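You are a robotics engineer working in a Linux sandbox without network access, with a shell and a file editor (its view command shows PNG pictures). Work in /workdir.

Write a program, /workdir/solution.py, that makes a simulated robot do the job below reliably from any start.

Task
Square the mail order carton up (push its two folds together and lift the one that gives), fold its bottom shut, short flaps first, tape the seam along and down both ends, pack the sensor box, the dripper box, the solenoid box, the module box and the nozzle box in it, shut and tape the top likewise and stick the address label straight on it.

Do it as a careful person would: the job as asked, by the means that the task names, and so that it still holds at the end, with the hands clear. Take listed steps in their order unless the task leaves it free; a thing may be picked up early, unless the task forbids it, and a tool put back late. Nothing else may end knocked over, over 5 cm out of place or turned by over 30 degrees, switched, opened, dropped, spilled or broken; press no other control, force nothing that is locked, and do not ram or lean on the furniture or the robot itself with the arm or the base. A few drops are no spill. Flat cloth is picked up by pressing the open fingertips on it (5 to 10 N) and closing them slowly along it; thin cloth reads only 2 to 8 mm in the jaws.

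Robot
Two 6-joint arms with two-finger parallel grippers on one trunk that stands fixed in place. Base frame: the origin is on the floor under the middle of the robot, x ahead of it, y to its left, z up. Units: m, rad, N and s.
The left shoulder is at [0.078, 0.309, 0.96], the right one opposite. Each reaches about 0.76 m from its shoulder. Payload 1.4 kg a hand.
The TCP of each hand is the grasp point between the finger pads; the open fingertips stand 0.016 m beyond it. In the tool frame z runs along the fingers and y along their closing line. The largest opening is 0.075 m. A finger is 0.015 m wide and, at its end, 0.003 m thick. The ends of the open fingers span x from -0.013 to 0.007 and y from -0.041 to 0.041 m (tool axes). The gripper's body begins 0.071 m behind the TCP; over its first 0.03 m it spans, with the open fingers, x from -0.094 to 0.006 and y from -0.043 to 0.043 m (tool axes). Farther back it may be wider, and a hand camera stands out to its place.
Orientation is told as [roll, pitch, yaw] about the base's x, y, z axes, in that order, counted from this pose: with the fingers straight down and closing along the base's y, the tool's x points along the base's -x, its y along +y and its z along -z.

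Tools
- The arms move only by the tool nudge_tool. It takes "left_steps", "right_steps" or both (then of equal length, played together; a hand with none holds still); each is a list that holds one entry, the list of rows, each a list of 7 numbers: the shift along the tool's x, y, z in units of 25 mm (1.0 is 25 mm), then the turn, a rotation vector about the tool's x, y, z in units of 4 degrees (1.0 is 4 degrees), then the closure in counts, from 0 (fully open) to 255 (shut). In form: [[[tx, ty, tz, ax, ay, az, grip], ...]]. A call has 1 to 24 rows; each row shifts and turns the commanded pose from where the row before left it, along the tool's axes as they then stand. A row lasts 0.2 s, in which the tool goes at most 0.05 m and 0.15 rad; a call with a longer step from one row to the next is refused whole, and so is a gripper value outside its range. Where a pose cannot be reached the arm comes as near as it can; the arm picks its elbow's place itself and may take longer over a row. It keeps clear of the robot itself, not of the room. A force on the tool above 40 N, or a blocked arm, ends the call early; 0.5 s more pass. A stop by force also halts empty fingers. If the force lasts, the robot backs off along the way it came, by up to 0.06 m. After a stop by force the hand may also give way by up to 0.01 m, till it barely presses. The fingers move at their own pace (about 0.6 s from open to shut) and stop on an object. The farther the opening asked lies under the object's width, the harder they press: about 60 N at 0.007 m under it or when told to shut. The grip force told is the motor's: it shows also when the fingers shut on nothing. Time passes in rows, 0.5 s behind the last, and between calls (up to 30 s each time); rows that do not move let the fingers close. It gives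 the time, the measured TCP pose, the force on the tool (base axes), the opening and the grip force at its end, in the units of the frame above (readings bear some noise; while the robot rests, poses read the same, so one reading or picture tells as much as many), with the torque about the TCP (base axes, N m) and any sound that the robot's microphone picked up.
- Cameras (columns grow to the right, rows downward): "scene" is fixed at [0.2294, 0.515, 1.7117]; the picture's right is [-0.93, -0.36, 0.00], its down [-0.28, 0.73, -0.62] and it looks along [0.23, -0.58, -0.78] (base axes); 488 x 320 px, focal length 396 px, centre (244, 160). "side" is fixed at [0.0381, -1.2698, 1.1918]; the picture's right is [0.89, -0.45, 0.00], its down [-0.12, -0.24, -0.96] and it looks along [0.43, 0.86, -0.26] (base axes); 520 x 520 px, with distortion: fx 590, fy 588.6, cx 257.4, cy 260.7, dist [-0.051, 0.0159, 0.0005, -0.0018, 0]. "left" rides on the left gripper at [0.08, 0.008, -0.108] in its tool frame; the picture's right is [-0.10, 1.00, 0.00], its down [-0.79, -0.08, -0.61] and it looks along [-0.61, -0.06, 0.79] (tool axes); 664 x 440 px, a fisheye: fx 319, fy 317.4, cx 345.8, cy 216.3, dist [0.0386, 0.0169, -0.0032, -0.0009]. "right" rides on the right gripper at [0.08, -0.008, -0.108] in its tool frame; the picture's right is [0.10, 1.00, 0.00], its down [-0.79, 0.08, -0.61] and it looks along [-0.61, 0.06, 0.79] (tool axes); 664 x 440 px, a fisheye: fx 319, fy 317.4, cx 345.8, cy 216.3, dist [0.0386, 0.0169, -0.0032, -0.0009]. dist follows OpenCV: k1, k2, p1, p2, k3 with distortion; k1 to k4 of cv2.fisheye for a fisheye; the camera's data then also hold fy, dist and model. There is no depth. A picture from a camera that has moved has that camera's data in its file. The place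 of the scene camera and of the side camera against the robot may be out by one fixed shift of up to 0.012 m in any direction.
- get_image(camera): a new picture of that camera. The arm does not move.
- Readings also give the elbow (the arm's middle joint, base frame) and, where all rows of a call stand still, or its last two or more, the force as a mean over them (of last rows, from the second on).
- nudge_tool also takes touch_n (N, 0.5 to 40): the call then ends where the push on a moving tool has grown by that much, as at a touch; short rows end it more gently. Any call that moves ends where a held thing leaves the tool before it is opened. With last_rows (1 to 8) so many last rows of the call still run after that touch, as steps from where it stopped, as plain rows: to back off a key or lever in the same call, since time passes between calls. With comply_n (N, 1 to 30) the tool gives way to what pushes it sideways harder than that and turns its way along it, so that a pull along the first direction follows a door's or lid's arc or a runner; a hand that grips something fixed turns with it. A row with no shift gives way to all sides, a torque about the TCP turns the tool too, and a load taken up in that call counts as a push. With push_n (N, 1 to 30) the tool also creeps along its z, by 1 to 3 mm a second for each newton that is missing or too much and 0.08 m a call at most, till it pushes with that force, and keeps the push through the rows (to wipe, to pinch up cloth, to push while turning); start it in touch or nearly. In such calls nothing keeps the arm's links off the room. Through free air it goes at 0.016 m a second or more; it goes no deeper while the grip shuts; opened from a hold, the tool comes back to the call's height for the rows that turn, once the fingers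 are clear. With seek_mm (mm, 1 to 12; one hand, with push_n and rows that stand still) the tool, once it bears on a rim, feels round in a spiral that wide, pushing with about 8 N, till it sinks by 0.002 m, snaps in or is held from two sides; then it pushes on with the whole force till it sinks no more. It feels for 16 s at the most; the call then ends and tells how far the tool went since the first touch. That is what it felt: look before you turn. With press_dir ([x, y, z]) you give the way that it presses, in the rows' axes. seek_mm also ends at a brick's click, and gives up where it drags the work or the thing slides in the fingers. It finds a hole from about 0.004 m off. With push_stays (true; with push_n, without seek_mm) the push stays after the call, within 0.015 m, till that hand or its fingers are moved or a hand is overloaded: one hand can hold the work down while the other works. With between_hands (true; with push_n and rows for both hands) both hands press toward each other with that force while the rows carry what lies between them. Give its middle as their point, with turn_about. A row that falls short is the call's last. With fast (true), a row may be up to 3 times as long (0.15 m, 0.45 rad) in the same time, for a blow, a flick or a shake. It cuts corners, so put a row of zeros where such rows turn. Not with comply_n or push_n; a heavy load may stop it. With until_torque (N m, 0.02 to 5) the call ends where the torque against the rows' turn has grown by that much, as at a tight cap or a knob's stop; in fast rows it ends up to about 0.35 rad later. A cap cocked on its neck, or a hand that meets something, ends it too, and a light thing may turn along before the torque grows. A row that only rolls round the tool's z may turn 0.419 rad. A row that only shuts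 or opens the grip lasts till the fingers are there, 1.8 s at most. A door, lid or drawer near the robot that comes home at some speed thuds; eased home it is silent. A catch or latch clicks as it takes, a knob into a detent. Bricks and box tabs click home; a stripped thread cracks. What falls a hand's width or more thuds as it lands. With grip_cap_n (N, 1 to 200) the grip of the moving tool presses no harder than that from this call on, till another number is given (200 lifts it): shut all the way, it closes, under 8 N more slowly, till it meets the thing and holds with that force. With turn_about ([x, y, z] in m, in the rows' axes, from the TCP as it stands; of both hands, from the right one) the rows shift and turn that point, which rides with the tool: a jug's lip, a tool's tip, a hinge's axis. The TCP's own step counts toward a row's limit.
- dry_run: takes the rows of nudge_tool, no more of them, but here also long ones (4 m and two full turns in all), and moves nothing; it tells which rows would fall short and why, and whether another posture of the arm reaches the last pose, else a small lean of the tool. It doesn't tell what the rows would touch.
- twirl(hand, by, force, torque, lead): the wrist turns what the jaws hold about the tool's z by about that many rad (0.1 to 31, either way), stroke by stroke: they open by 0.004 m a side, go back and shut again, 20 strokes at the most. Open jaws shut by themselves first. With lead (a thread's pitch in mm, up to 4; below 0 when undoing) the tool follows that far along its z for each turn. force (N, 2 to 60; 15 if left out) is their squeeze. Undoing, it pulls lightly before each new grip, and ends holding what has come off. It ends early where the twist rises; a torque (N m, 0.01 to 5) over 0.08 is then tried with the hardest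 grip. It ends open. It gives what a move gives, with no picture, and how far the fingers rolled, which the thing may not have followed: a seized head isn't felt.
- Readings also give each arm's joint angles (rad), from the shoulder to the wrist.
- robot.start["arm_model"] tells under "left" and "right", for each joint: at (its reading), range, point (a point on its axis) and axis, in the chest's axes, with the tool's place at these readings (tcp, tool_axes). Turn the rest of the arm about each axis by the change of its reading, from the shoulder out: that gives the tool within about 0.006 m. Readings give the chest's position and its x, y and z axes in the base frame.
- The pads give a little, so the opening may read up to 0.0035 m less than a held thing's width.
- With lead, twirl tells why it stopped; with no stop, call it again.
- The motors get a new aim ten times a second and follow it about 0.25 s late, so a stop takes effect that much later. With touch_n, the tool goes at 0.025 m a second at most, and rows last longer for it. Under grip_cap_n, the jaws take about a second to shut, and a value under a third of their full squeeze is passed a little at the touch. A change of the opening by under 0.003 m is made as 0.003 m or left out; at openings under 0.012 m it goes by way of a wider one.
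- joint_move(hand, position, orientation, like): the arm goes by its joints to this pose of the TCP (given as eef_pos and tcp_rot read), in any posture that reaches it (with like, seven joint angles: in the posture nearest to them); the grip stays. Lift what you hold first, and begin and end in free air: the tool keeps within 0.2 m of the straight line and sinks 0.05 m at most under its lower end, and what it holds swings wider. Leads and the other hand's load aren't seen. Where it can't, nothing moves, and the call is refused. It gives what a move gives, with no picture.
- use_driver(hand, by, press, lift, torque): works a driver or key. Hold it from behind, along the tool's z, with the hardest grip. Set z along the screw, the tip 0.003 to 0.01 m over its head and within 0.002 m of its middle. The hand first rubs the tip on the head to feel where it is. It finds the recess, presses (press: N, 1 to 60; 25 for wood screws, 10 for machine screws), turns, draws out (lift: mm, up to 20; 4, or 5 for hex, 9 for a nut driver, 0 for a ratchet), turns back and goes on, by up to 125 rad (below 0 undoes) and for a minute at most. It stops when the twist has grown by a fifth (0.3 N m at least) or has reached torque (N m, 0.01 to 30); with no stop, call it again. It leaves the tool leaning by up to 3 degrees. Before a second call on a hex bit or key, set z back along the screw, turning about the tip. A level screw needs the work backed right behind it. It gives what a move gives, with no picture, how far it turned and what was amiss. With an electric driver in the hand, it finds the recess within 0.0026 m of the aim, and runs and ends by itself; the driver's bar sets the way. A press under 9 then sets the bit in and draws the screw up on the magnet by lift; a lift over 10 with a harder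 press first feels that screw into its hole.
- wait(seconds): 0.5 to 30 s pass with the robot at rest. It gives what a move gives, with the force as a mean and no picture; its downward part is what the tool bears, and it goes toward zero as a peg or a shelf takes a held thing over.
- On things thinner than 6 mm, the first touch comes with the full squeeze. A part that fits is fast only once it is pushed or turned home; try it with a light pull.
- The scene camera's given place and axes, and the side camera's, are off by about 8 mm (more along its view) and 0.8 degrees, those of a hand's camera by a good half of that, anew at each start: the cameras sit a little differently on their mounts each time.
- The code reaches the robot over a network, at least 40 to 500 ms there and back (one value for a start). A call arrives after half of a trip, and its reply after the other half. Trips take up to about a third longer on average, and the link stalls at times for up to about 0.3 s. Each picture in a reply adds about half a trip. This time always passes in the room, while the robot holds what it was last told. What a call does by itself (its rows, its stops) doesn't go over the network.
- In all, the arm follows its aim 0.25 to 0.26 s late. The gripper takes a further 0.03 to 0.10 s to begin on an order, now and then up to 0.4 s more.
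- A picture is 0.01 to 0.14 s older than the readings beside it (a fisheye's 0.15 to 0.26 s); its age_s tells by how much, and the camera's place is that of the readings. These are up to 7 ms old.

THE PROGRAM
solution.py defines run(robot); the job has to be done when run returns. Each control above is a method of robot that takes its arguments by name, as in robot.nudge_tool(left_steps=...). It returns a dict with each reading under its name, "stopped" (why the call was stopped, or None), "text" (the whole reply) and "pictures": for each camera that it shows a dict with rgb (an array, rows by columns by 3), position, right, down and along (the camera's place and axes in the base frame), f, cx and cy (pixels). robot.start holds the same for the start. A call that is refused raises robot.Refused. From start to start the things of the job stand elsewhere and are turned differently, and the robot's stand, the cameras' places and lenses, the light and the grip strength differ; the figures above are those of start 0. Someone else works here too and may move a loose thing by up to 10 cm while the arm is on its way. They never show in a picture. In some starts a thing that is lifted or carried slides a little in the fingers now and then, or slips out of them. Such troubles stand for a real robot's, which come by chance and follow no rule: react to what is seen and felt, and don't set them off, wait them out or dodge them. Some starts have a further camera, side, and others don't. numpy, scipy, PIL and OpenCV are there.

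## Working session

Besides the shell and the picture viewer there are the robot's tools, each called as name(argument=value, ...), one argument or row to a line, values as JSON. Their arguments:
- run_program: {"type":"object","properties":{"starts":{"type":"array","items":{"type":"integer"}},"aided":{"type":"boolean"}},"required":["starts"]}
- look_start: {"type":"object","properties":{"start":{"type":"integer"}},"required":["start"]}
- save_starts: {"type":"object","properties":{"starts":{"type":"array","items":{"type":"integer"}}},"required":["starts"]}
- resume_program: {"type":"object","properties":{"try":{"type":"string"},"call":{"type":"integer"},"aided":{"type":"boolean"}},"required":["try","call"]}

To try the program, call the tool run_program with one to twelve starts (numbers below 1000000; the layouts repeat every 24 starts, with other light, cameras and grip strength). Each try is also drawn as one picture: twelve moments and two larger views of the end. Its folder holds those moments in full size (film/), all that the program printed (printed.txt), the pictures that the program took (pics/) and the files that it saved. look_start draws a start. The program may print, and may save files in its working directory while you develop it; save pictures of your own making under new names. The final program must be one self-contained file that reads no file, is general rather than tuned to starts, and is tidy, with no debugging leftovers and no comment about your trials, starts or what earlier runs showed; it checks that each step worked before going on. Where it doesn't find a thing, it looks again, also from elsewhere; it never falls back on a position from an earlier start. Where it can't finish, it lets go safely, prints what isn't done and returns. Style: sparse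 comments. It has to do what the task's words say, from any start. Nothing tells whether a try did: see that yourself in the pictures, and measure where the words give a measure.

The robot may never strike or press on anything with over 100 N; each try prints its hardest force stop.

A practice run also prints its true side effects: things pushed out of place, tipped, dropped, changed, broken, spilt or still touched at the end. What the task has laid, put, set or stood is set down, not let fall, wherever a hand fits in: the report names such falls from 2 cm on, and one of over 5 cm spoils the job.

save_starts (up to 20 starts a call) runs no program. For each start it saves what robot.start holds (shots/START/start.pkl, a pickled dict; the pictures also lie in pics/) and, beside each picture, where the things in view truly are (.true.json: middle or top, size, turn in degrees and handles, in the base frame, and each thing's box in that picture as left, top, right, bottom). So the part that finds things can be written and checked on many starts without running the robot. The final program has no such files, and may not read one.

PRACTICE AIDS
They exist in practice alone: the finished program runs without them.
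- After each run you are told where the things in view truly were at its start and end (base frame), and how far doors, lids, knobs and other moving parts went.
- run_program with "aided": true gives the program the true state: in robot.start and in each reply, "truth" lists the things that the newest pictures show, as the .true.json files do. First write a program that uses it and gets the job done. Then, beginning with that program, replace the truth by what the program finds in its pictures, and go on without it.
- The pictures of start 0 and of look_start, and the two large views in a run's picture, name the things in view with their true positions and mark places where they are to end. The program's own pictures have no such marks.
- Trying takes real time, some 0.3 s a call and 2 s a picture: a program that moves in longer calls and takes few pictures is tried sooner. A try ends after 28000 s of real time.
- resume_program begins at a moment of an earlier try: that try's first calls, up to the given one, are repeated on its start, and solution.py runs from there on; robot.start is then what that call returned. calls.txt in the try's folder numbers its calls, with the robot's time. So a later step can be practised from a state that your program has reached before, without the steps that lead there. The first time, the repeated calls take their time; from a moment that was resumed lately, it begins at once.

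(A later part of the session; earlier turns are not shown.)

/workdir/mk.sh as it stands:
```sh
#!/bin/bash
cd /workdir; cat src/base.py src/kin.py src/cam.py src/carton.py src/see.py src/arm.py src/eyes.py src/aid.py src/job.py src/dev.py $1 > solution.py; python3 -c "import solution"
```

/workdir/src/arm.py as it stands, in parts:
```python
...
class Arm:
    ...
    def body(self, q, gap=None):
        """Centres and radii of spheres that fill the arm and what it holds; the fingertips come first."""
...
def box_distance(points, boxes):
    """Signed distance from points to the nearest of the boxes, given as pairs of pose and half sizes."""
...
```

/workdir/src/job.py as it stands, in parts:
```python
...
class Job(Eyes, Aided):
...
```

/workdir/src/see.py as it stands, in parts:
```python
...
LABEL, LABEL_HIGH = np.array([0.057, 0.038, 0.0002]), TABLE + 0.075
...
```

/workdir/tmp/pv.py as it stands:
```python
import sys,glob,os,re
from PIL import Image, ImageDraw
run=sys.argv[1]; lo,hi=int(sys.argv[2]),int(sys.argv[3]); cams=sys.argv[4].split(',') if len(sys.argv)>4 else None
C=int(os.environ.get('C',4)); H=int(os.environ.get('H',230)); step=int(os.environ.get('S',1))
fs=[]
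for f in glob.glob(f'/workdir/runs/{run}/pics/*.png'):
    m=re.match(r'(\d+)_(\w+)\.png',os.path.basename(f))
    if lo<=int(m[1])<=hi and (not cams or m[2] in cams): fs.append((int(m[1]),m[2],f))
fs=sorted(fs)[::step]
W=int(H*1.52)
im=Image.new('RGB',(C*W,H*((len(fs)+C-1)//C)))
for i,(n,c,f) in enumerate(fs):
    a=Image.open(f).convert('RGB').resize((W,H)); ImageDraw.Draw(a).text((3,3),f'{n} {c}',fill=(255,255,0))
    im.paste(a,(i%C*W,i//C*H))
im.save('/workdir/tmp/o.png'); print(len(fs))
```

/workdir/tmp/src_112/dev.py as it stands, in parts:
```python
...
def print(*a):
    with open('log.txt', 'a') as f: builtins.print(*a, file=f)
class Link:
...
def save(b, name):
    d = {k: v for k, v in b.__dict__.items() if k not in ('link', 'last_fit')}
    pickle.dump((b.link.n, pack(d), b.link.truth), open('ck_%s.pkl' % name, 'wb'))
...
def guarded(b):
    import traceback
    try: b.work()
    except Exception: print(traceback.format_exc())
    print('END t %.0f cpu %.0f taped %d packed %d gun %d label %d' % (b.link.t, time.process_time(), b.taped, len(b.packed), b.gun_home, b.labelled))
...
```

View /workdir/tmp/o.png

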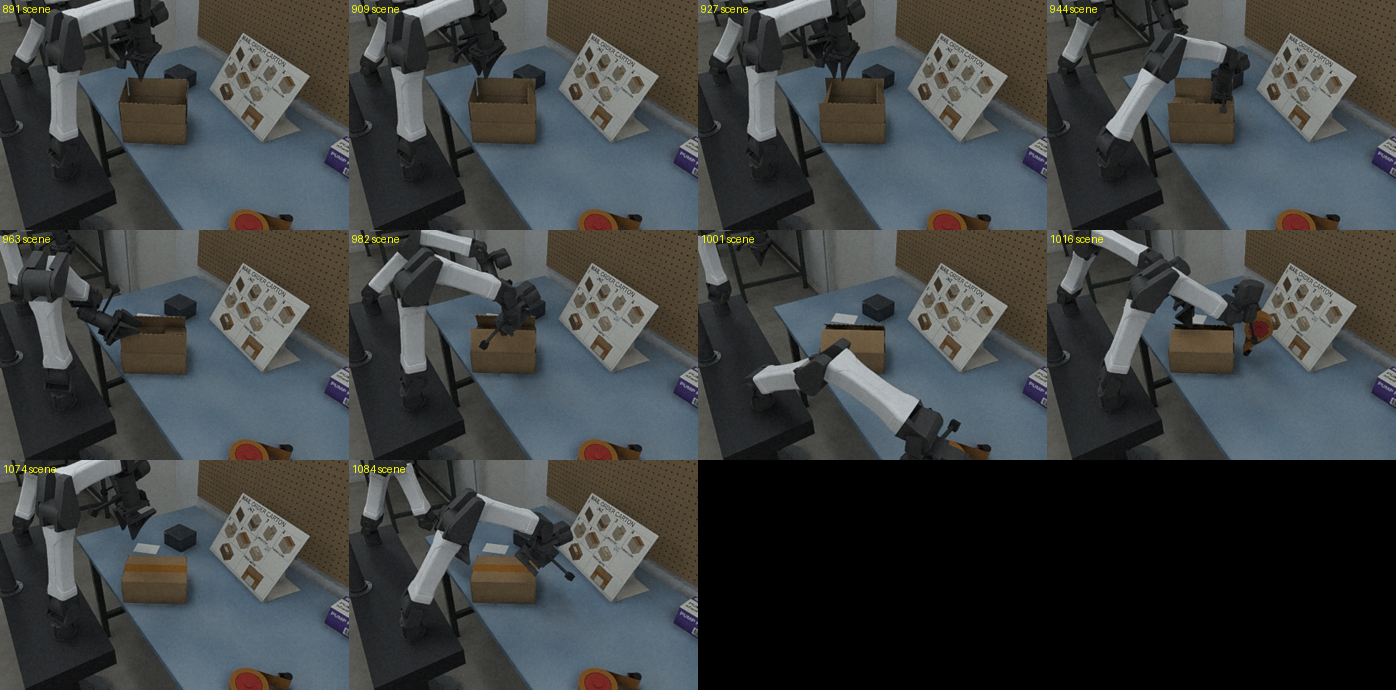

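```bash
cd /workdir; cat > tmp/crop.py <<'E'
import sys,glob,os,re
from PIL import Image, ImageDraw
run=sys.argv[1]; lo,hi=int(sys.argv[2]),int(sys.argv[3]); box=tuple(map(int,sys.argv[4].split(',')))
C=int(os.environ.get('C',8)); Z=float(os.environ.get('Z',1.2)); step=int(os.environ.get('S',1))
fs=[]
for f in glob.glob(f'/workdir/runs/{run}/pics/*_scene.png'):
    n=int(os.path.basename(f).split('_')[0])
    if lo<=n<=hi: fs.append((n,f))
fs=sorted(fs)[::step]
W,H=int((box[2]-box[0])*Z),int((box[3]-box[1])*Z)
im=Image.new('RGB',(C*W,H*((len(fs)+C-1)//C)))
for i,(n,f) in enumerate(fs):
    a=Image.open(f).convert('RGB').crop(box).resize((W,H),Image.LANCZOS).point(lambda v:min(255,v*1.5)); ImageDraw.Draw(a).text((3,3),f'{n}',fill=(255,255,0))
    im.paste(a,(i%C*W,i//C*H))
im.save('/workdir/tmp/o.png'); print(len(fs), Image.open(fs[0][1]).size)
E
S=2 python3 tmp/crop.py 113_start194 0 890 160,50,310,170
```

```text
54 (488, 320)
```

View /workdir/tmp/o.png

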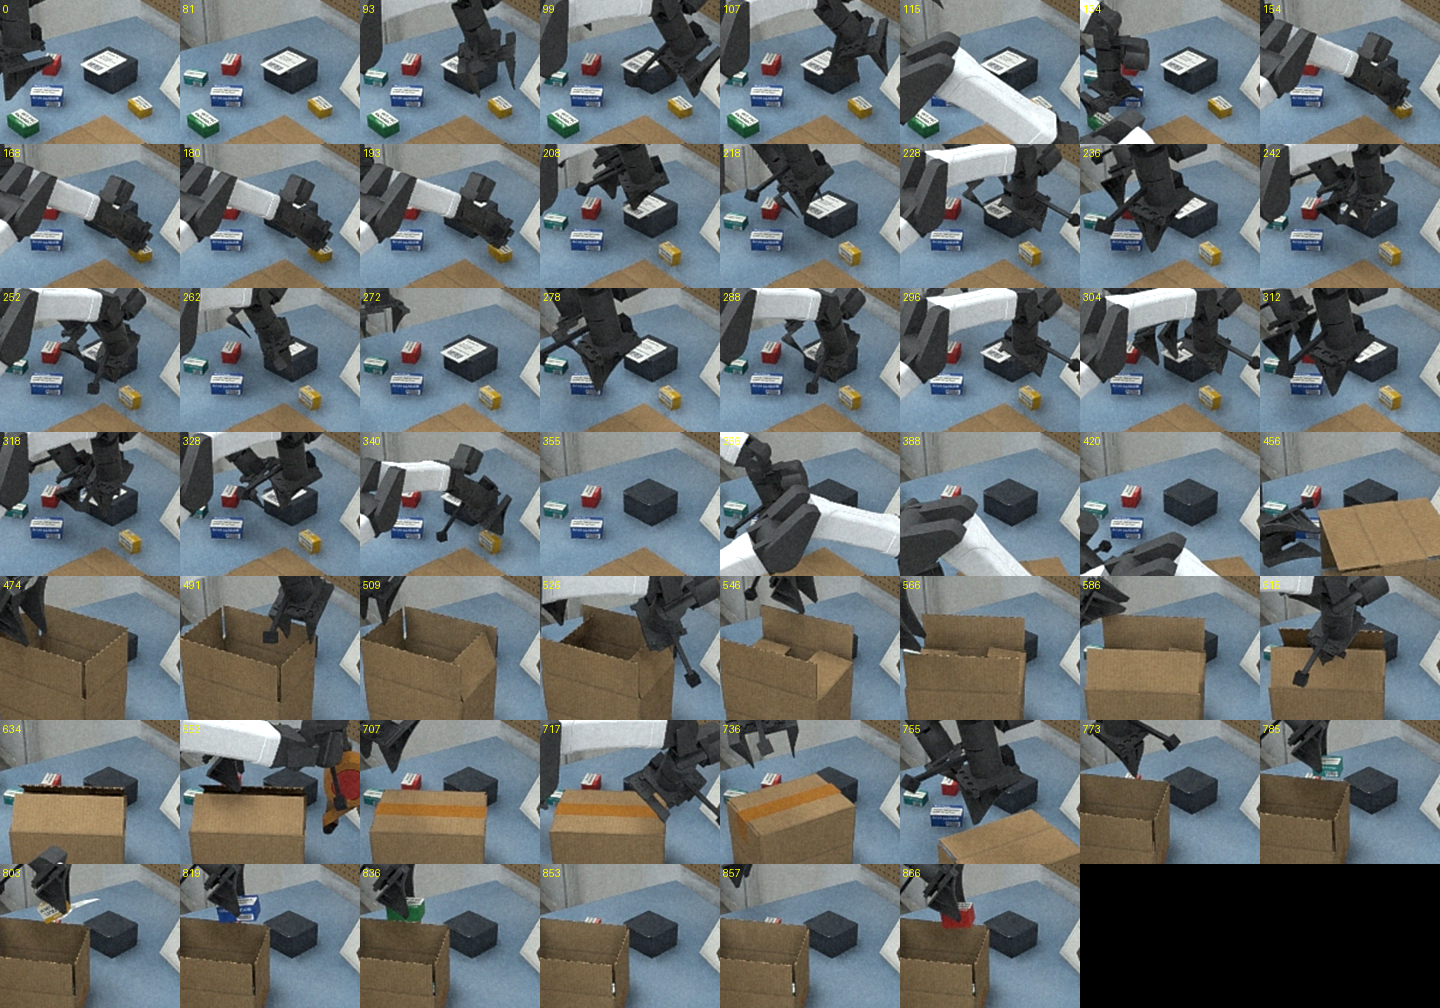

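```bash
cd /workdir; sed -n 336,356p runs/113_start194/calls.txt | tr '\n' ';'; C=3 H=300 python3 tmp/pv.py 113_start194 336 362
```

```text
336 546.3 s get_image;337 546.5 s get_image;338 548.4 s nudge_tool;339 549.4 s nudge_tool;340 550.6 s nudge_tool;341 551.7 s nudge_tool;342 553.3 s nudge_tool;343 555.0 s nudge_tool;344 556.2 s nudge_tool;345 558.5 s nudge_tool;346 561.1 s nudge_tool;347 563.2 s nudge_tool;348 565.2 s nudge_tool;349 567.1 s nudge_tool;350 570.6 s nudge_tool;351 574.4 s nudge_tool;352 574.5 s get_image;353 574.8 s get_image;354 575.0 s get_image;355 578.0 s nudge_tool;356 583.2 s nudge_tool;9
```

View /workdir/tmp/o.png

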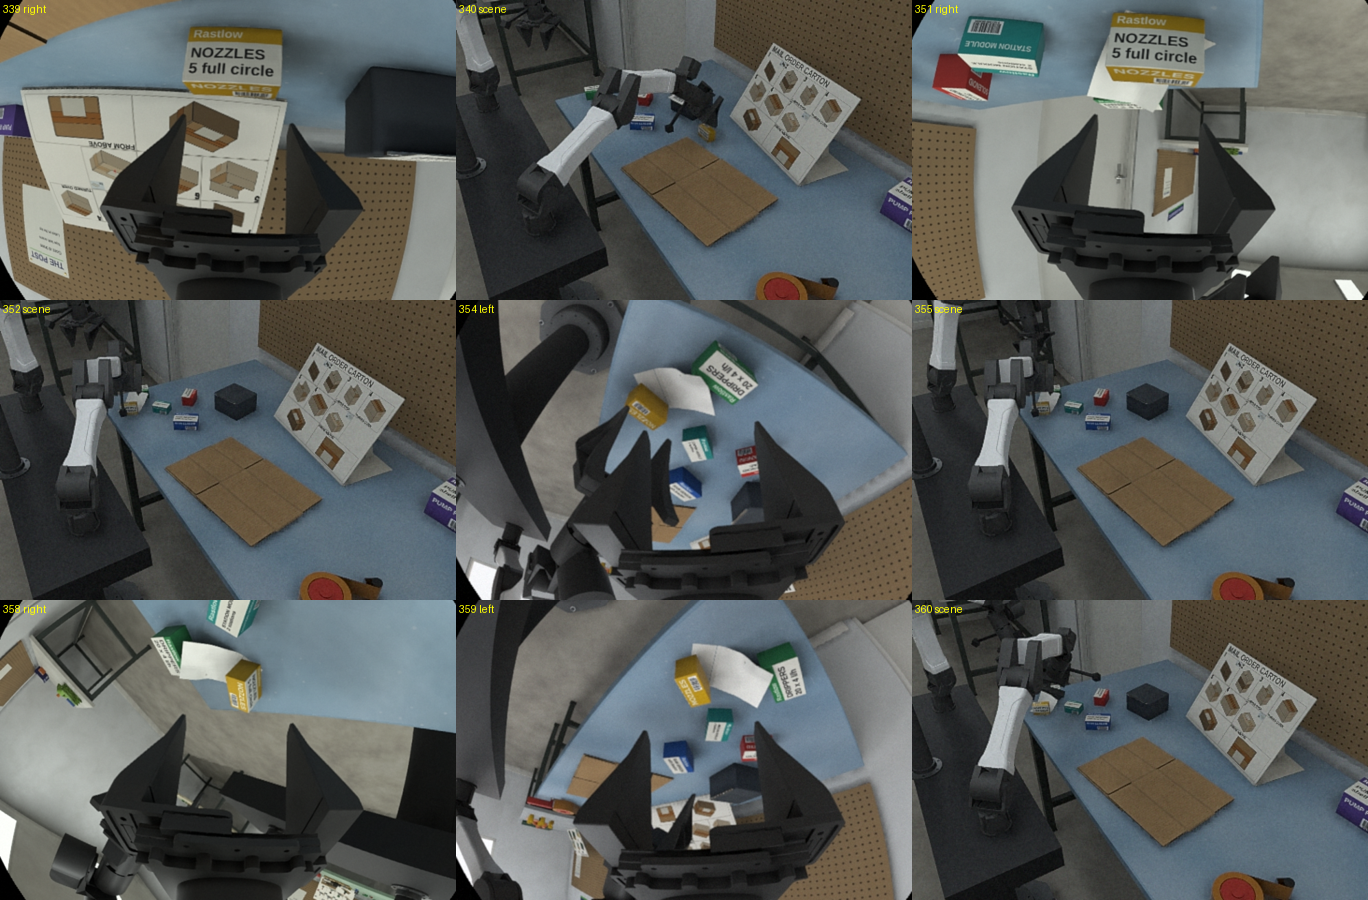

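```bash
cd /workdir; grep -n "    def " src/job.py | sed -n 40,80p | tr '\n' ' ' | sed 's/    def //g'; sed -n '/def box_grasps/,/def pack_box/p' src/job.py | head -210; grep -n "FEEDER\|^LABEL\|^BOXES\|^SLOTS" src/*.py | cut -c1-220
```

```text
570:gun_is_ready(self): 574:stage_gun(self): 590:return_gun(self): 596:seam_frame(self): 602:rolling(self, S, along, up, tilt): 608:press_top(self, options, gap, partner, cost, force=20, check=False): 632:brace(self, partner, force=20): 641:lift_off(self, arm, height=0.06): 645:roller(self, S): 648:roll(self, S, along, up, tilt, push=(0, 0), speed=0.04): 658:start_tape(self, S): 691:end_tape(self, S): 722:can_tape(self): 728:tape_shows(self): 743:tape(self): 765:box_grasps(self, name): 775:box_balls(self, name, grasp): 781:rate_grasps(self, arm, name, T, carton=None): 788:take_box(self, arm, name, P, grasp): 801:has_slid(self, arm, shot): 808:slot_grasps(self, name, carton): 817:slot(self, name, carton): 822:change_slot(self, name): 829:free_spots(self, name): 853:restage(self, name): 875:box_lane(self, name): 890:drag_box(self, name, lane): 909:set_down(self, arm): 925:packing_grasp(self, name, carton): 932:in_the_way(self, name): 937:work_zone(self): 942:clear_work_zone(self): 950:slot_way(self, name, grasp): 966:pack_box(self, name): 993:label_spot(self): 997:label_way(self, spot, grasp): 1003:label_pick(self, place): 1018:take_label(self): 1058:stick_label(self): 1096:clear_of(self, arm, way): 1101:approach(self, arm, way, gap=None, within=0.003):     def box_grasps(self, name):
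        """Tool poses in a box's frame that take it from above, and what each costs."""
        half = self.things[name][1]
        turns = np.arange(4) if half[0] < 0.033 else np.array([0, 2])
        tilt, turn, along = grid(np.arange(-55, 56, 5) * D2R, turns, (-0.022, -0.011, 0, 0.011, 0.022))
        spot = np.c_[along, 0 * along, 0 * along + max(0.023 - half[2], half[2] - 0.014)]
        G = pose(np.zeros(3), rz(turn * math.pi / 2)) @ pose(spot, aimed(0, tilt))
        keep = np.abs(along) < half[turn.astype(int) % 2] - 0.007
        return G[keep], (0.2 * np.abs(tilt) + 15 * np.abs(along) + 0.5 * (turn % 2))[keep]

    def box_balls(self, name, grasp):
        half = self.things[name][1]
        size = 0.7 * half[2]
        centres = grid((-1, 0, 1), (-1, 1), (-1, 1)).T * (half - 0.8 * size)
        return np.c_[apply(inv(grasp), centres), np.full(len(centres), size)]

    def rate_grasps(self, arm, name, T, carton=None):
        """Scores tool poses at which the open hand comes down on a box."""
        table, *rest = self.fixed((name,))
        ways = pose([[0, 0, 0], [0, 0, 0.04]]) @ T.reshape(-1, 1, 4, 4)
        score = self.rate(arm, ways, rest + (carton or self.carton).boxes(), [table], 0.075, False, keep=2500)
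        return score.reshape(T.shape[:-2])

    def take_box(self, arm, name, P, grasp):
        T = P @ grasp
        self.approach(arm, [pose(0.045 * EZ) @ T, T], 0.075)
        T = self.glance(arm, name) @ T
        self.follow({arm: [pose(0.04 * EZ) @ T, T]}, 0.06)
        self.jaws({arm: 0}, grip_cap_n=14)
        print('took', name, arm.gap, arm.force)  #dev
        if arm.gap < 0.02:
            self.doubtful.add(name)
            raise Failed("the fingers have missed the %s box" % name)
        arm.holds, arm.held, self.grasp = name, np.vstack([self.box_balls(name, grasp), SWING]), grasp
        self.follow({arm: pose(0.045 * EZ) @ T}, 0.08)

    def has_slid(self, arm, shot):
        """Whether the held box shows well beyond its place in the hand's picture."""
        corners = shot.project(apply(arm.T @ inv(self.grasp), grid(*[(-1, 1)] * 3).T * self.things[arm.holds][1]))
        (left, top), (right, _) = corners.min(0), corners.max(0)
        beyond = grid(left + (right - left) * np.linspace(0.1, 0.9, 20), top - np.arange(25, 50, 3)).T
        return np.mean(shot.kinds(beyond) == KINDS.index(BOXES[arm.holds][0])) > 0.3

    def slot_grasps(self, name, carton):
        """The grasps with which the left hand can set a box into its slot, and what each costs."""
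        G, cost = self.box_grasps(name)
        F, T = floor_frame(carton), self.slot(name, carton) @ G
        gap = 2 * self.things[name][1][1] + 0.006
        score = self.rate(self.left, np.stack([over_slot(F, T), T], 1), end_walls(F), (), gap, False) - 9 * (np.abs(G[:, 1, 1]) < 0.5)
        keep = score > min(0.5, score.max() - 0.15)
        return G[keep], cost[keep] - score[keep]

    def slot(self, name, carton):
        along, row, under = self.slots[name]
        below = 2 * self.things[under][1][2] if under and self.slots[under] == SLOTS[under] else 0
        return floor_frame(carton) @ pose([along, row, below + self.things[name][1][2]])

    def change_slot(self, name):
        """Gives a box that has jammed its own slot once more, then each free spare one in turn."""
        taken = [self.slots[other] for other in self.packed]
        slots = [SLOTS[name]] * 2 + [slot for slot in SPARE_SLOTS if slot not in taken and slot[2] in (None, *self.packed)]
        self.jams[name] += 1
        self.slots[name] = slots[self.jams[name] % len(slots)]

    def free_spots(self, name):
        """Places on the table for a box, and what each is worth: most where it is out of the way and ready to be packed.

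        A box that stands on end is set on an edge, from where it lies down.
        """
        L, half = self.left, self.things[name][1]
        tips, more = ((-0.8, 0.8), 0.02) if half[2] > half[0] else ((0,), 0)
        x, y, twist, tip = grid(np.arange(self.edge + 0.045 + more, 0.68, 0.025),
                                np.arange(-0.1, self.rims[1] - 0.04 - more, 0.025), (-0.5, 0, 0.5), tips)
        A = rz(np.arctan2(y - L.base[1], x - L.base[0]) + twist) @ ry(tip)
        spots = pose(np.c_[x, y, TABLE + np.abs(A[:, 2]) @ half], A)
        rim = grid((-1, 0, 1), (-1, 0, 1), (0,)).T * half @ np.swapaxes(spots[:, :3, :3], 1, 2) + spots[:, None, :3, 3]
        room = box_distance(rim, self.everything((name, "table"))).min(-1) - more
        aside = box_distance(rim, self.work_zone()).min(-1) > 0.02
        keep = (room > 0.022) & (norm(spots[:, :3, 3] - self.things[name][0][:3, 3]) > 0.02)
        if not keep.any():
            raise Failed("there is no free spot for the %s box" % name)
        spots, packing = spots[keep], standing(PACKING)
        G, cost = self.slot_grasps(name, packing)
        ready = self.rate_grasps(L, name, spots[:, None] @ G[np.argsort(cost)[:4]], packing).max(1)
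        worth = np.maximum(ready, -1) + (2 * aside + 8 * np.minimum(room, 0.045) + 0.5 * y)[keep]
        worth -= 8 * np.maximum(norm(spots[:, :2, 3] - L.base[:2]) - 0.55, 0)
        return np.vstack([spots, spots @ pose(np.zeros(3), rz(math.pi))]), np.tile(worth, 2)

    def restage(self, name):
        """Moves a box to a better spot."""
        P = self.things[name][0]
        spots, worth = self.free_spots(name)
        G, cost = self.box_grasps(name)
        plans = []
        for arm in self.arms:
            picks = self.rate_grasps(arm, name, P @ G)
            some = np.argsort(cost - 2 * picks)[:20]
            best = np.argsort(30 * np.maximum(norm(spots[:, :2, 3] - arm.base[:2]) - 0.62, 0) - worth)[:120]
            score = np.minimum(self.rate_grasps(arm, name, spots[best, None] @ G[some]), picks[some])
            total = score + (2 * picks - cost)[some] + worth[best, None] - 9 * (score < 0.2)
            i, j = np.unravel_index(total.argmax(), total.shape)
            plans.append((total[i, j], score[i, j], arm, G[some[j]]))
        _, score, arm, grasp = max(plans, key=lambda plan: plan[0])
        print('restage', name, arm.hand, score.round(2), 'at', grasp[:3, 3], 'tilt', (math.acos(-grasp[2, 2]) / D2R) // 1)  #dev
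        if score < 0.2 and (lane := self.box_lane(name)).any():
            self.drag_box(name, lane)
        elif score > -0.2:
            self.take_box(arm, name, P, grasp)
            self.set_down(arm)

    def box_lane(self, name):
        """Shifts that lead a box over free table to where a hand can take it better."""
        P, half = self.things[name]
        far, heading = grid(np.arange(5) * 0.03, np.arange(16) * math.pi / 8)
        lanes = np.linspace(0, far[:, None] * rz(heading)[..., 0], 6, axis=1)
        foot = lanes[:, :, None] + apply(P, grid((-1, 0, 1), (-1, 0, 1), (-1,)).T * half)
        room = np.minimum(box_distance(foot, self.everything((name, "table"))),
                          np.minimum(foot[..., 0] - self.edge, self.rims[1] - foot[..., 1])).min(-1)
        lanes = lanes[room.min(1) > min(room[0, 0], 0.008) - 0.002]
        T = P @ self.box_grasps(name)[0]
        score = np.array([max(self.rate_grasps(arm, name, pose(end) @ T).max() for arm in self.arms) for end in lanes[:, -1]])
        k = np.argmax(np.minimum(score, 0.8) - 3 * norm(lanes[:, -1]))
        print('lane', name, P[:2, 3], lanes[k, -1], score[0].round(2), '->', score[k].round(2))  #dev
        return lanes[k]

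    def drag_box(self, name, lane):
        """Draws a box along with a fingertip on its top."""
        P, half = self.things[name]
        top = apply(P, half * EZ)
        arm = min(self.arms, key=lambda arm: norm(arm.base - top))
        heading, lean, roll = grid(np.arange(-40, 41, 10), np.arange(10, 81, 5), np.arange(-90, 91, 30)) * D2R
        options = tip_pose(top + np.vstack([0.04 * EZ, lane]), aimed(arm.heading(top) + heading, lean, roll)[:, None])
        way = options[self.choose(arm, options, self.everything((name,)), (), 0, False, 0.3 * lean, "dragging a box")]
        self.approach(arm, way, 0)
        way = self.glance(arm, name) @ way
        self.follow({arm: way[1]}, 0.04)
        arm.push = -5 * EZ
        self.settle(arm)
        arm.push = 1.5 * unit(lane[-1]) - 5 * EZ
        self.follow({arm: way[2:]}, 0.03)
        self.things[name] = pose(lane[-1]) @ self.things[name][0], half
        self.lift_off(arm)
        self.seek(name)

    def set_down(self, arm):
        name, grasp = arm.holds, self.grasp
        arm.held = self.box_balls(name, grasp)
        spots, worth = self.free_spots(name)
        score = self.rate_grasps(arm, name, spots @ grasp)
        spot = spots[np.argmax(score + worth - 9 * (score < 0) + 9 * np.minimum(score, 0))]
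        print('   to', spot[:2, 3])  #dev
        self.approach(arm, [pose(0.055 * EZ) @ spot @ grasp, spot @ grasp], within=0.004)
        self.aid_note('carry', arm)  #dev
        self.follow({arm: pose(-0.002 * EZ) @ spot @ grasp}, 0.05)
        self.jaws({arm: 0.075})
        arm.release()
        self.things[name] = spot, self.things[name][1]
        self.follow({arm: pose(0.05 * EZ) @ arm.goal}, 0.1)
        self.seek(name, self.shoot(arm, "scene"))

    def packing_grasp(self, name, carton):
        """The best grasp that takes a box from where it lies to its slot, and its score."""
        G, cost = self.slot_grasps(name, carton)
        score = self.rate_grasps(self.left, name, self.things[name][0] @ np.stack([G, pose(np.zeros(3), rz(math.pi)) @ G]), carton)
        turned, k = np.unravel_index(np.argmax(2 * score - cost), score.shape)
        return self.things[name][0] @ pose(np.zeros(3), rz(turned * math.pi)), G[k], score[turned, k]

    def in_the_way(self, name):
        P, half = self.things[name]
        near = box_distance(apply(P, grid((-1, 0, 1), (-1, 0, 1), (0,)).T * half), self.work_zone()).min() < 0.005
        return near or self.packing_grasp(name, standing(PACKING))[2] < 0.3

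    def work_zone(self):
        half = np.array([LONG / 2 + 0.015, WIDE / 2 + 0.015, 0.1])
        zone = [(on_table(place), half) for place in (SHORT_FLAPS, TAPING, TIPPING, PACKING)]
        return zone + [(self.carton.T, np.array([HIGH_LONG + FLAP, LONG / 2 + 0.025, 0.1]))] * bool(self.carton.shear < 0.5)

    def clear_work_zone(self):
        """Moves the boxes that are in the way, or that couldn't be taken later, to spots beside the work."""
        for _ in range(4):
            for name in sorted(SLOTS, key=lambda name: -self.things[name][0][1, 3]):
                if self.in_the_way(name):
                    self.restage(name)
        self.cleared = True

    def slot_way(self, name, grasp):
        """Tool poses from above the open carton down to a box's slot, with the hand's camera inside the near flap."""
        L, F, T = self.left, floor_frame(self.carton), self.slot(name, self.carton) @ grasp
        last = over_slot(F, T)
        heights = np.r_[0.275, np.linspace(0.238, last[2, 3] - FLOOR, 9)]
        rows = (inv(F) @ T)[1, 3] * np.clip((0.203 - heights) / 0.09, 0, 1)
        s, lean = grid(np.arange(-0.03, 0.081, 0.005), np.arange(15, 61, 5) * D2R)
        options = F @ np.array([pose(np.c_[s, 0 * s + y, 0 * s + z], aimed(0, lean)) for y, z in zip(rows, heights)])
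        options[-1] = last
        held, L.held = L.held, self.box_balls(name, grasp)
        try:
            way = self.thread(L, options, [end_walls(F)] * 10, [()] * 10, 2 * self.things[name][1][1], what="reaching into the carton")
        finally:
            L.held = held
        return np.concatenate([way, [T]])

    def pack_box(self, name):
src/job.py:11:SLOTS = {"module": (0.088, 0.033, None), "nozzle": (0.003, 0.033, None), "sensor": (0.071, -0.033, None),
src/job.py:1012:        score = np.minimum(self.rate(L, pick, self.fixed(("feeder",)) + boxes, [(P @ FEEDER[0], FEEDER[1])], 0.04, False),
src/see.py:205:BOXES = {"sensor": ("blue", (0.085, 0.05, 0.04)), "dripper": ("green", (0.075, 0.048, 0.035)),
src/see.py:209:LABEL, LABEL_HIGH = np.array([0.057, 0.038, 0.0002]), TABLE + 0.075
src/see.py:210:FEEDER = pose([0.026, 0, -0.0375]), np.array([0.059, 0.06, 0.0375])
src/see.py:288:    sheet, sides = face_points([np.eye(4)], [LABEL], 50), face_points(*zip(FEEDER), 90)
```

```bash
cd /workdir; grep -n '"feeder"' src/eyes.py src/see.py src/arm.py | cut -c1-220; sed -n '/def fixed/,/def rate/p' src/arm.py; sed -n '/def route/,$p' src/arm.py; sed -n '/^def find_feeder/,/^def label_share/p' src/see.py
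```

```text
src/eyes.py:8:AREAS = {"board": ((0.85, -0.2), (0.2, 0.3)), "feeder": ((0.66, 0.08), (0.2, 0.3)), "gun": ((0.52, -0.6), (0.22, 0.25)),
src/eyes.py:13:        "feeder": [(pose([0.015, 0, -0.0375]), np.array([0.072, 0.06, 0.0375]))],
src/see.py:320:    return {"gun": find_gun, "feeder": find_feeder, "board": find_board}[name](shots, *where)
    def route(self, arm, end, avoid, gap):
        """Joint waypoints to the end that keep clear of things, from two trees grown toward each other."""
        ends = np.array([arm.q, end])
        own = self.rooms(arm, ends, avoid, gap=gap)
        if own[1].min() < -0.008:
            raise Failed("the %s arm's place is taken" % arm.hand)

        def advance(a, b):
            qs = a + (b - a) * np.linspace(0, 1, 3 + int(np.abs(b - a).max() / 0.05))[:, None]
            near = np.abs(qs[:, None] - ends).max(-1)[..., None]
            need = np.minimum(room, (np.minimum(own, room) - 0.003 + 0.05 * near).min(1))
            blocked = np.flatnonzero(np.any(self.rooms(arm, qs, avoid, gap=gap) < need, 1))
            return (b, True) if not len(blocked) else (qs[max(0, blocked[0] - 2)], False)

        def extend(tree, q):
            parent = min(tree, key=lambda node: norm(node[-1] - q))
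            q, arrived = advance(parent[-1], q)
            if arrived or norm(q - parent[-1]) > 0.05:
                tree.append(parent + [q])
                return tree[-1], arrived
            return parent, False

        for room in (0.025, 0.016, 0.009, 0.003):
            if advance(*ends)[1]:
                return [end]
            trees = [[[q]] for q in ends]
            for i in range(300):
                side = i % 2
                q = between_joints(ends[side], ends[1 - side], self.rng.random() ** 2)
                q = q + self.rng.normal(size=6) * [0.3, 0.4, 0.4, 0.4, 0.3, 0.3] + [0, -0.3, 0, 0, 0, 0]
                first = extend(trees[side], np.clip(q, Q_LO + 0.1, Q_HI - 0.1))[0]
                second, met = extend(trees[1 - side], first[-1])
                if met:
                    path = (first + second[-2::-1])[::1 - 2 * side]
                    for _ in range(40):
                        (j, s), (k, t) = (divmod(x, 1) for x in np.sort(self.rng.random(2)) * (len(path) - 1))
                        j, k = int(j), int(k)
                        a, b = between_joints(*path[j:j + 2], s), between_joints(*path[k:k + 2], t)
                        if k > j and advance(a, b)[1]:
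                            path = path[:j + 1] + [a, b] + path[k + 1:]
                    return path[1:]
        raise Failed("the %s arm finds no free way" % arm.hand)

    def go(self, arm, T, avoid, gap=None, hold=1):
        """Moves to a tool pose by the joints, round whatever is in the way, the slower the nearer."""
        if arm.astray:
            self.realign(arm)
        end = np.clip(arm.solve(T)[0], Q_LO + 0.02, Q_HI - 0.02)
        early = gap is not None and self.clearance(arm, arm.q, avoid, gap=gap) > 0.008
        corners = np.array([arm.q] + self.route(arm, end, avoid, gap if early else arm.gap))
        if early:
            arm.grip = closure(gap)
        path = np.vstack([*(np.linspace(a, b, 1 + int(norm(b - a) / 0.04), endpoint=False)
                            for a, b in zip(corners, corners[1:])), end])
        pace = np.clip(0.04 + 2.2 * self.clearance(arm, path[1:], avoid), 0.06, 0.14)
        rows = np.r_[0, np.cumsum(np.abs(np.diff(path, axis=0)).max(-1) / pace + 1e-6)]
        at = np.linspace(0, rows[-1], math.ceil(rows[-1]) + 1)[1:]
        arm.goal = T
        self.play({arm: np.array([np.interp(at, rows, joint) for joint in path.T]).T}, hold, None if gap is None else {arm: gap})
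        if arm.astray:
            self.realign(arm)
            self.settle(arm)
def find_feeder(shots, centre, reach, guess=None):
    sheet, sides = face_points([np.eye(4)], [LABEL], 50), face_points(*zip(FEEDER), 90)
    sides = sides[(sides[:, 2] < -0.04) & (sides[:, 0] > 0)]
    gains = np.array([worth(white=0.6, grey=0.3, dark=-0.3)] * len(sheet) + [worth(-0.5, dark=0.6, table=-0.7)] * len(sides))
    return find(shots, [(np.eye(4), LABEL)], ("white",), np.vstack([sheet, sides]), gains, LABEL_HIGH,
                [*area(centre, reach, 0.02), around(0, 1.2, 0.2)], guess)


def fit_label(shot, P):
    """The label's pose as one near picture shows it, if it does."""
    def moved(x):
        return P @ planar(x) @ pose(x[3] * EZ)

    x, _, share = fit([shot], lambda x: moved(x)[None], LABEL[None], (0.01, 0.01, 0.1, 0.001),
                      among("white"), (0.012, 0.006, 0.003), step=0.004)
    return moved(x) if share > 0.6 else P


def label_share(shot, P):
```

```bash
cd /workdir; sed -n 5,75p src/eyes.py; sed -n '/def rooms/,/def rate/p' src/arm.py; sed -n '/def reach/,/^$/p' src/*.py; grep -n "^SWING" src/*.py
```

```text
ABOVE_FINGERS = rx(-0.27)
CALIBRATION_VIEWS = 13
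# the parts of the table that are searched first, as middle and reach
AREAS = {"board": ((0.85, -0.2), (0.2, 0.3)), "feeder": ((0.66, 0.08), (0.2, 0.3)), "gun": ((0.52, -0.6), (0.22, 0.25)),
         **dict.fromkeys(BOXES, ((0.56, 0.05), (0.3, 0.45)))}
# the room that things take up which aren't plain boxes
BULK = {"gun": [(pose([0.04, 0.007, 0]), np.array([0.052, 0.052, 0.029])), (pose([-0.09, -0.017, 0]), np.array([0.064, 0.012, 0.017])),
                (pose([0.125, -0.038, 0]), np.array([0.03, 0.025, 0.027]))],
        "feeder": [(pose([0.015, 0, -0.0375]), np.array([0.072, 0.06, 0.0375]))],
        "board": [(BOARD[0] @ pose([0, 0, -0.025]), BOARD[1] + [0.005, 0.005, 0.028]),
                  (pose([0.17, -0.5, 0]), np.array([0.15, 0.3, 0.11]))]}


def unsmall(T):
    return np.concatenate([T[..., :3, 3], logr(T[..., :3, :3])], -1)


def find_flat(shots):
    """The flat carton, as cameras show it that may be off by centimetres, and the share of its outline found."""
    carton = Carton(pose((TABLE + CARD / 2) * EZ))
    poses, halves = carton.plates()
    axes = [*area((0.47, -0.15), (0.21, 0.3), 0.03), around(0, 0.8, 0.13)]
    T = planar(scan(shots, face_points(poses, halves, 200), ON_CARD, planar, axes)[0][0])
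    x, _, share = fit(shots, lambda x: T @ planar(x) @ pose(x[3] * EZ) @ poses, halves,
                      (0.03, 0.03, 0.1, 0.02), CARD_COLOURS, (0.03, 0.015, 0.008))
    return carton.but(T=T @ planar(x) @ carton.T), share


def camera_error(shot, carton, sigma, search=0.0):
    """The shift and turn of a camera with which it sees the carton as given, their information, and the share of the outline found."""
    poses, halves = carton.plates()
    x, T = np.zeros(6), shot.T
    if search:
        points = face_points(poses, halves, 200)
        x[3:] = scan([shot], points, ON_CARD, lambda X: T @ pose(np.zeros(3), Rot.from_rotvec(-X).as_matrix()) @ inv(T),
                     [around(0, search, 0.05)] * 3)[0][0]
    return fit([shot], lambda x: T @ inv(T @ small(x)) @ poses, halves, sigma, CARD_COLOURS, (0.025, 0.012, 0.006, 0.003), x)


def find_fingertips(shots, view):
    """The pixels of the open fingertips, which stay dark in all of a hand's pictures."""
    light = np.percentile([shot.tone[..., 2] for shot in shots], 75, axis=0)

    def tip_near(pixel, side, up, down):
        column, row = pixel.astype(int)
        window = light[row - up:row + down, column - side:column + side]
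        dark = window < (np.percentile(window, 5) + np.median(window[:10])) / 2
        parts = cv2.connectedComponents(dark.astype(np.uint8))[1]
        rows, columns = np.nonzero(parts == 1 + np.argmax(np.bincount(parts.ravel(), minlength=2)[1:]))
        if not len(rows) or rows.min() == 0:
            raise Failed("a hand's camera doesn't show its fingers")
        return np.array([column - side + columns[rows <= rows.min() + 2].mean(), row - up + rows.min()])

    return np.array([tip_near(tip_near(pixel, 55, 55, 85), 30, 35, 35) for pixel in view])


class Eyes(Robot):
    """Keeps track of what is where on the table."""

    def __init__(self, link):
        super().__init__(link)
        self.tints, self.scene_error = {}, np.eye(4)
        self.scene = View(link.start["pictures"]["scene"]).T[:3, 3]
        self.carton, self.calibrated, self.things, self.packed, self.doubtful = None, False, {}, set(), set()
        self.last_seen, self.unsure, self.edge, self.rims = None, False, 0.25, (-1.0, 0.6)
        self.unknown = [(pose([0.7, -0.1, TABLE]), np.array([0.45, 0.9, 0.11])),
                        (pose([0.9, -0.1, TABLE]), np.array([0.21, 0.9, 0.36]))]

    def fixed(self, without=()):
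        """Boxes that stand for all on the table but the carton."""
        boxes = [(pose([self.edge + 0.5, -0.1, TABLE - 0.03]), np.array([0.5, 1.0, 0.03]))] * ("table" not in without)
    def rooms(self, arm, q, avoid, touch=(), gap=None, partner=True):
        """Room between each sphere of the arm and the boxes to avoid, those that its fingertips may touch, and the other arm."""
        centres, radii = arm.body(q, gap)
        far = box_distance(centres, avoid)
        if len(avoid):
            hand = centres[..., :-11, :]
            own = np.minimum(norm(hand - arm.base + 0.01 * EZ) - 0.078,
                             norm(hand[..., None, :] - centres[..., None, -3:, :]).min(-1) - 0.04)
            far[..., :-11] = np.minimum(far[..., :-11], own)
            far[..., :-3] = np.minimum(far[..., :-3], box_distance(centres[..., :-3, :], TRUNK))
        far[..., 4:] = np.minimum(far[..., 4:], box_distance(centres[..., 4:, :], touch) + 0.006)
        if partner is not False:
            other = self.other(arm)
            spots, size = other.body(other.q if partner is True else partner)
            d = (centres ** 2).sum(-1)[..., None] + (spots ** 2).sum(-1) - 2 * centres @ spots.T
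            far = np.minimum(far, (np.sqrt(np.maximum(d, 0)) - size).min(-1) - 0.01)
        return far - radii

    def clearance(self, arm, q, avoid, touch=(), gap=None, partner=True):
        return self.rooms(arm, q, avoid, touch, gap, partner).min(-1)

    def rate(self, arm, options, avoid, touch=(), gap=None, partner=True, keep=600, cost=0.0):
    def reach(self, arm, T, gap=None, hold=1):
        self.go(arm, T, self.everything(), gap, hold)

    def reach_both(self, goals, gap=None):
        """Brings both hands to their poses, first the one whose place isn't taken by the other."""
        order = sorted(goals, key=lambda arm: -self.clearance(arm, arm.solve(goals[arm])[0], ()))
        self.clear_of(order[0], goals[order[0]][None])
        for arm in order:
            self.reach(arm, goals[arm], gap[arm] if isinstance(gap, dict) else gap)

src/job.py:15:SWING = np.array([0, 0, TIP, 0.055])
```

```bash
cd /workdir; ./mk.sh exp24.py; cat exp39.py; cat exp24.py; cat exp37.py
```

```text
def run(robot):
    step = Job.next_step
    Job.next_step = lambda b: None if b.carton and b.carton.stands and not b.unsure else step(b)
    guarded(Job(Link(robot)))

def run(robot):
    guarded(Job(Link(robot)))

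def run(robot):
    guarded(resume(robot, [(107, 140, '507'), (107, 141, '663')]))
```

```bash
cd /workdir; cat > exp40.py <<'E'

def run(robot):
    step, route = Job.next_step, Job.route
    Job.next_step = lambda b: None if b.cleared and not b.unsure else step(b)

    def logged_route(b, arm, end, avoid, gap):
        path = route(b, arm, end, avoid, gap)
        if "feeder" in b.things:
            corners = np.array([arm.q] + path)
            qs = np.vstack([np.linspace(p, q, 20) for p, q in zip(corners, corners[1:])])
            c, r = arm.body(qs, gap)
            d = box_distance(c, [(b.things["feeder"][0], LABEL)]) - r
            if d.min() < 0.04:
                i, k = np.unravel_index(d.argmin(), d.shape)
                print('NEAR LABEL', arm.hand, arm.holds, len(path), 'min', d.min().round(3), 'at', i, k, 'ends', d[0].min().round(3), d[-1].min().round(3), c[i, k].round(3))
        return path
    Job.route = logged_route
    guarded(Job(Link(robot)))
E
./mk.sh exp40.py; grep -n -i "nozzle" runs/111_start170/log.txt | head -40 | cut -c1-170; sed -n '/^def find(/,/^def find_gun/p' src/see.py; sed -n '/def seek/,/def glance/p' src/eyes.py
```

```text
16:  [86] nozzle 0.60 [ 0.715 -0.064]
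28:restage nozzle right -0.27 at [0.    0.011 0.008] tilt 50.0
29:lane nozzle [ 0.715 -0.064] [-0.06  0.    0.  ] -0.27 -> 1.0
30:  [121] nozzle 0.79 [ 0.708 -0.064]
31:  [130] nozzle 0.43 [ 0.678 -0.064]
32:  [135] nozzle 0.47 [ 0.678 -0.065]
33:  [141] nozzle 0.43 [ 0.677 -0.063]
34:  [146] nozzle 0.40 [ 0.683 -0.064]
35:  [149] nozzle 0.47 [ 0.68  -0.065]
36:  [155] nozzle 0.42 [ 0.677 -0.064]
37:  [158] nozzle 0.35 [ 0.675 -0.058]
38:Couldn't make room: the nozzle isn't found
41:  [169] nozzle 0.35 [ 0.677 -0.066]
42:  [174] nozzle 0.58 [ 0.676 -0.065]
44:restage nozzle right 0.57 at [0.    0.    0.006] tilt 50.0
45:  [178] nozzle 0.40 [ 0.674 -0.065]
46:took nozzle 0.0591 [0.3 0.4 1.4]
48:  [187] nozzle 0.62 [0.346 0.304]
209:[593 1241s] == pack the nozzle box
210:pack nozzle 0.93 tilt 14.0 [0.022 0.    0.006]
211:  [597] nozzle 0.59 [0.356 0.232]
212:Couldn't pack the nozzle box: the nozzle isn't where it was
215:  [609] nozzle 0.46 [0.356 0.231]
216:  [614] nozzle 0.64 [0.356 0.23 ]
217:[614 1278s] == pack the nozzle box
218:pack nozzle 1.0 tilt 14.0 [0.022 0.    0.006]
219:  [622] nozzle 0.70 [0.356 0.233]
220:took nozzle 0.0292 [ 0.5 -0.6  2.4]
def find(shots, parts, colours, points, gains, high, axes, guess, spans=(0.008, 0.004, 0.003), marks=()):
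    """Finds a thing that stands on the table: its pose, its half sizes and how sure that is.

    Away from where it is expected, a find counts only as far as one picture shows the whole thing from near by.
    Marks are groups of points that have to show its colours wherever they are in view.
    """
    poses, halves = (np.array(column) for column in zip(*parts))
    sigma = (0.008, 0.008, 0.15, 0.008, 0.15, 0.15)[:len(axes)]

    def settled(T):
        x, _, share = fit(shots, lambda x: T @ placed(x) @ poses, halves, sigma, among(*colours), spans, step=0.005)
        T = T @ placed(x)
        if len(x) > 3 and T[2, 3] - np.abs(T[2, :3]) @ halves[0] < TABLE - 0.005:
            share = 0.0
        for mark in marks:
            kinds = np.concatenate([shot.kinds(shot.project(apply(T, mark))) for shot in shots])
            share *= min(1, (2 * among(*colours)[kinds].sum() + 2) / ((~among("dark", "hidden"))[kinds].sum() + 1))
        if guess is not None and np.all(np.array(apart(T, guess)) < [0.015, 0.15]):
            return T, halves[0], 1.2 * share
        sight = max(np.mean(shot.kinds(shot.project(apply(T, points))) != KINDS.index("hidden"))
                    * min(1, shot.f[0] / norm(T[:3, 3] - shot.T[:3, 3]) / 600) ** 0.5 for shot in shots)
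        return T, halves[0], share * min(1, sight / 0.85) ** 2

    starts = [pose(high * EZ) @ placed(x) for x, _ in scan(shots, points, gains, lambda X: pose(high * EZ) @ placed(X), axes, 4)]
    return surest(settled(T) for T in starts + ([] if guess is None or abs(guess[2, 3] - high) > 0.001 else [guess]))


def area(centre, reach, step):
    return [around(c, r, step) for c, r in zip(centre, np.broadcast_to(reach, 2))]


def find_box(shots, name, centre, reach, guess=None):
    """Finds a box by its colour, on its bottom or, failing that, on a side, on an end or leaning on something."""
    colour, size = BOXES[name]
    lump = face_points([np.eye(4)], [0.4 * np.array(size)], 33)
    spot, amount = scan(shots, lump, worth(0, table=0, **{colour: 1}), lambda X: pose(np.c_[X, np.full(len(X), TABLE + 0.02)]),
                        area(centre, reach, 0.015))[0]
    gains, finds = worth(-0.4, white=0.35, grey=0.2, **{colour: 0.5}), []
    level = [*area(spot, 0.04, 0.008), np.arange(12) * math.pi / 12]
    leaning = [*area(spot, 0.03, 0.012), np.arange(8) * math.pi / 8, np.arange(1, 4) * 0.012, *[around(0, 0.7, 0.35)] * 2]
    for order, axes, doubt in (((0, 1, 2), level, 0), ((0, 2, 1), level, 0.1), ((2, 1, 0), level, 0.1),
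                               ((0, 1, 2), leaning, 0.15), ((0, 2, 1), leaning, 0.2)):
        if finds and (amount < 0.08 or surest(finds)[2] > (0.75 if axes is level else 0.45 * (guess is not None))):
            break
        half = np.take(size, order) / 2
        points = face_points([np.eye(4)], [half], 100) if axes is level else 0.95 * half * grid(*[(-1, 0, 1)] * 3).T
        T, _, share = find(shots, [(np.eye(4), half)], (colour, "white"), points, gains,
                           TABLE + half[2], axes, guess, (0.012, 0.007, 0.004, 0.003))
        finds.append((T, half, share * (amount > 0.08) - doubt))
    return surest(finds)


def find_gun(shots, centre, reach, guess=None):
    def seek(self, name, shots=()):
        """Finds a thing; while the find is doubtful, looks again from elsewhere and farther afield."""
        guess = self.things[name][0] if name in self.things else None
        centre, reach = AREAS[name] if guess is None else (guess[:2, 3], 0.13)
        spot = centre
        self.doubtful.add(name)
        for attempt in range(7):
            if attempt or not shots:
                near = [arm for arm in self.arms if norm(arm.base[:2] - spot) < 0.72]
                shots = self.look([*spot, TABLE + 0.03], 0.3, near, attempt > 1)
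            T, half, share = self.make_out(shots, name, centre, reach, guess)
            self.aid_thing(name, T, half, share)  #dev
            if share > 0.58 - 0.025 * attempt:
                self.things[name] = T, half
                return self.doubtful.remove(name)
            if attempt:
                centre, reach = AREAS[name]
            spot = T[:2, 3] if share > 0.25 and attempt % 3 < 2 else centre + self.rng.uniform(-0.7, 0.7, 2) * reach
        raise Failed("the %s isn't found" % name)

    def is_gone(self, shots, name):
        """Whether bare table shows where a thing should be."""
        T, half = self.things[name]
        points = np.vstack([apply(T @ P, 0.55 * size * grid(*[(-1, 0, 1)] * 3).T)
                            for P, size in BULK.get(name, [(np.eye(4), half)])[:2]])
        return any(np.mean(shot.kinds(shot.project(points)) == KINDS.index("table")) > 0.2 for shot in shots)

    def glance(self, arm, name):
```

run_program(
  starts=[194],
)

```text
start 194: the program ran to its end; ended at 294 s after 171 calls; force stops 0; side effects: none; picture: runs/114_start194/film.png
truly, at the start (base frame, m): mail order carton middle [0.502, -0.171, 0.742], turned -82.0 degrees; sensor box middle [0.518, 0.106, 0.76], turned -34.0 degrees; mail order carton inside top [0.458, -0.177, 0.828], turned -82.0 degrees; dripper box middle [0.407, 0.024, 0.757], turned 102.0 degrees; solenoid box middle [0.608, 0.254, 0.76], turned -133.0 degrees; module box middle [0.487, 0.246, 0.756], turned -49.0 degrees; nozzle box middle [0.711, -0.067, 0.755], turned 90.0 degrees; address label middle [0.7, 0.104, 0.815], turned -76.0 degrees; mail order carton left bottom flap middle [0.408, -0.148, 0.749], turned to 0.0 degrees (shut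 90.0, open 0.0); mail order carton front bottom flap middle [0.409, -0.183, 0.742], turned to 0.0 degrees (shut 90.0, open 0.0); mail order carton left wall middle [0.497, -0.136, 0.749], turned to 2.0 degrees (shut 90.0, open 0.0); mail order carton back bottom flap middle [0.431, -0.352, 0.752], turned to 0.0 degrees (shut 90.0, open 0.0); mail order carton right bottom flap middle [0.44, -0.386, 0.745], turned to -0.0 degrees (shut 90.0, open 0.0); mail order carton left top flap middle [0.586, -0.124, 0.749], turned to 0.0 degrees (shut 90.0, open 0.0); mail order carton back wall middle [0.524, -0.339, 0.752], turned to 178.0 degrees (shut 90.0, open 0.0); mail order carton front top flap middle [0.595, -0.159, 0.742], turned to 0.0 degrees (shut 90.0, open 0.0)
truly, at the end (base frame, m): mail order carton middle [0.5, -0.172, 0.742], turned -82.0 degrees; sensor box middle [0.518, 0.106, 0.76], turned -34.0 degrees; mail order carton inside top [0.456, -0.178, 0.828], turned -82.0 degrees; dripper box middle [0.42, 0.394, 0.757], turned 167.0 degrees; solenoid box middle [0.608, 0.254, 0.76], turned -133.0 degrees; module box middle [0.487, 0.246, 0.756], turned -49.0 degrees; nozzle box middle [0.355, 0.271, 0.755], turned 175.0 degrees; address label middle [0.7, 0.104, 0.815], turned -76.0 degrees
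truly, parts that move: mail order carton left bottom flap turns from 90 (shut) to 0 (open) degrees: 0 at the start, 0 to 0 on the way, 0 at the end; mail order carton front bottom flap turns from 90 (shut) to 0 (open) degrees: 0 at the start, 0 to 0 on the way, 0 at the end; mail order carton left wall turns from 90 (shut) to 0 (open) degrees: 2 at the start, 2 to 2 on the way, 2 at the end; mail order carton back bottom flap turns from 90 (shut) to 0 (open) degrees: 0 at the start, 0 to 0 on the way, 0 at the end; mail order carton right bottom flap turns from 90 (shut) to 0 (open) degrees: -0 at the start, -0 to -0 on the way, -0 at the end; mail order carton left top flap turns from 90 (shut) to 0 (open) degrees: 0 at the start, 0 to 0.2 on the way, 0.2 at the end; mail order carton back wall turns from 90 (shut) to 0 (open) degrees: 178 at the start, 178 to 178 on the way, 178 at the end; mail order carton front top flap turns from 90 (shut) to 0 (open) degrees: 0 at the start, 0 to 0 on the way, 0 at the end
```

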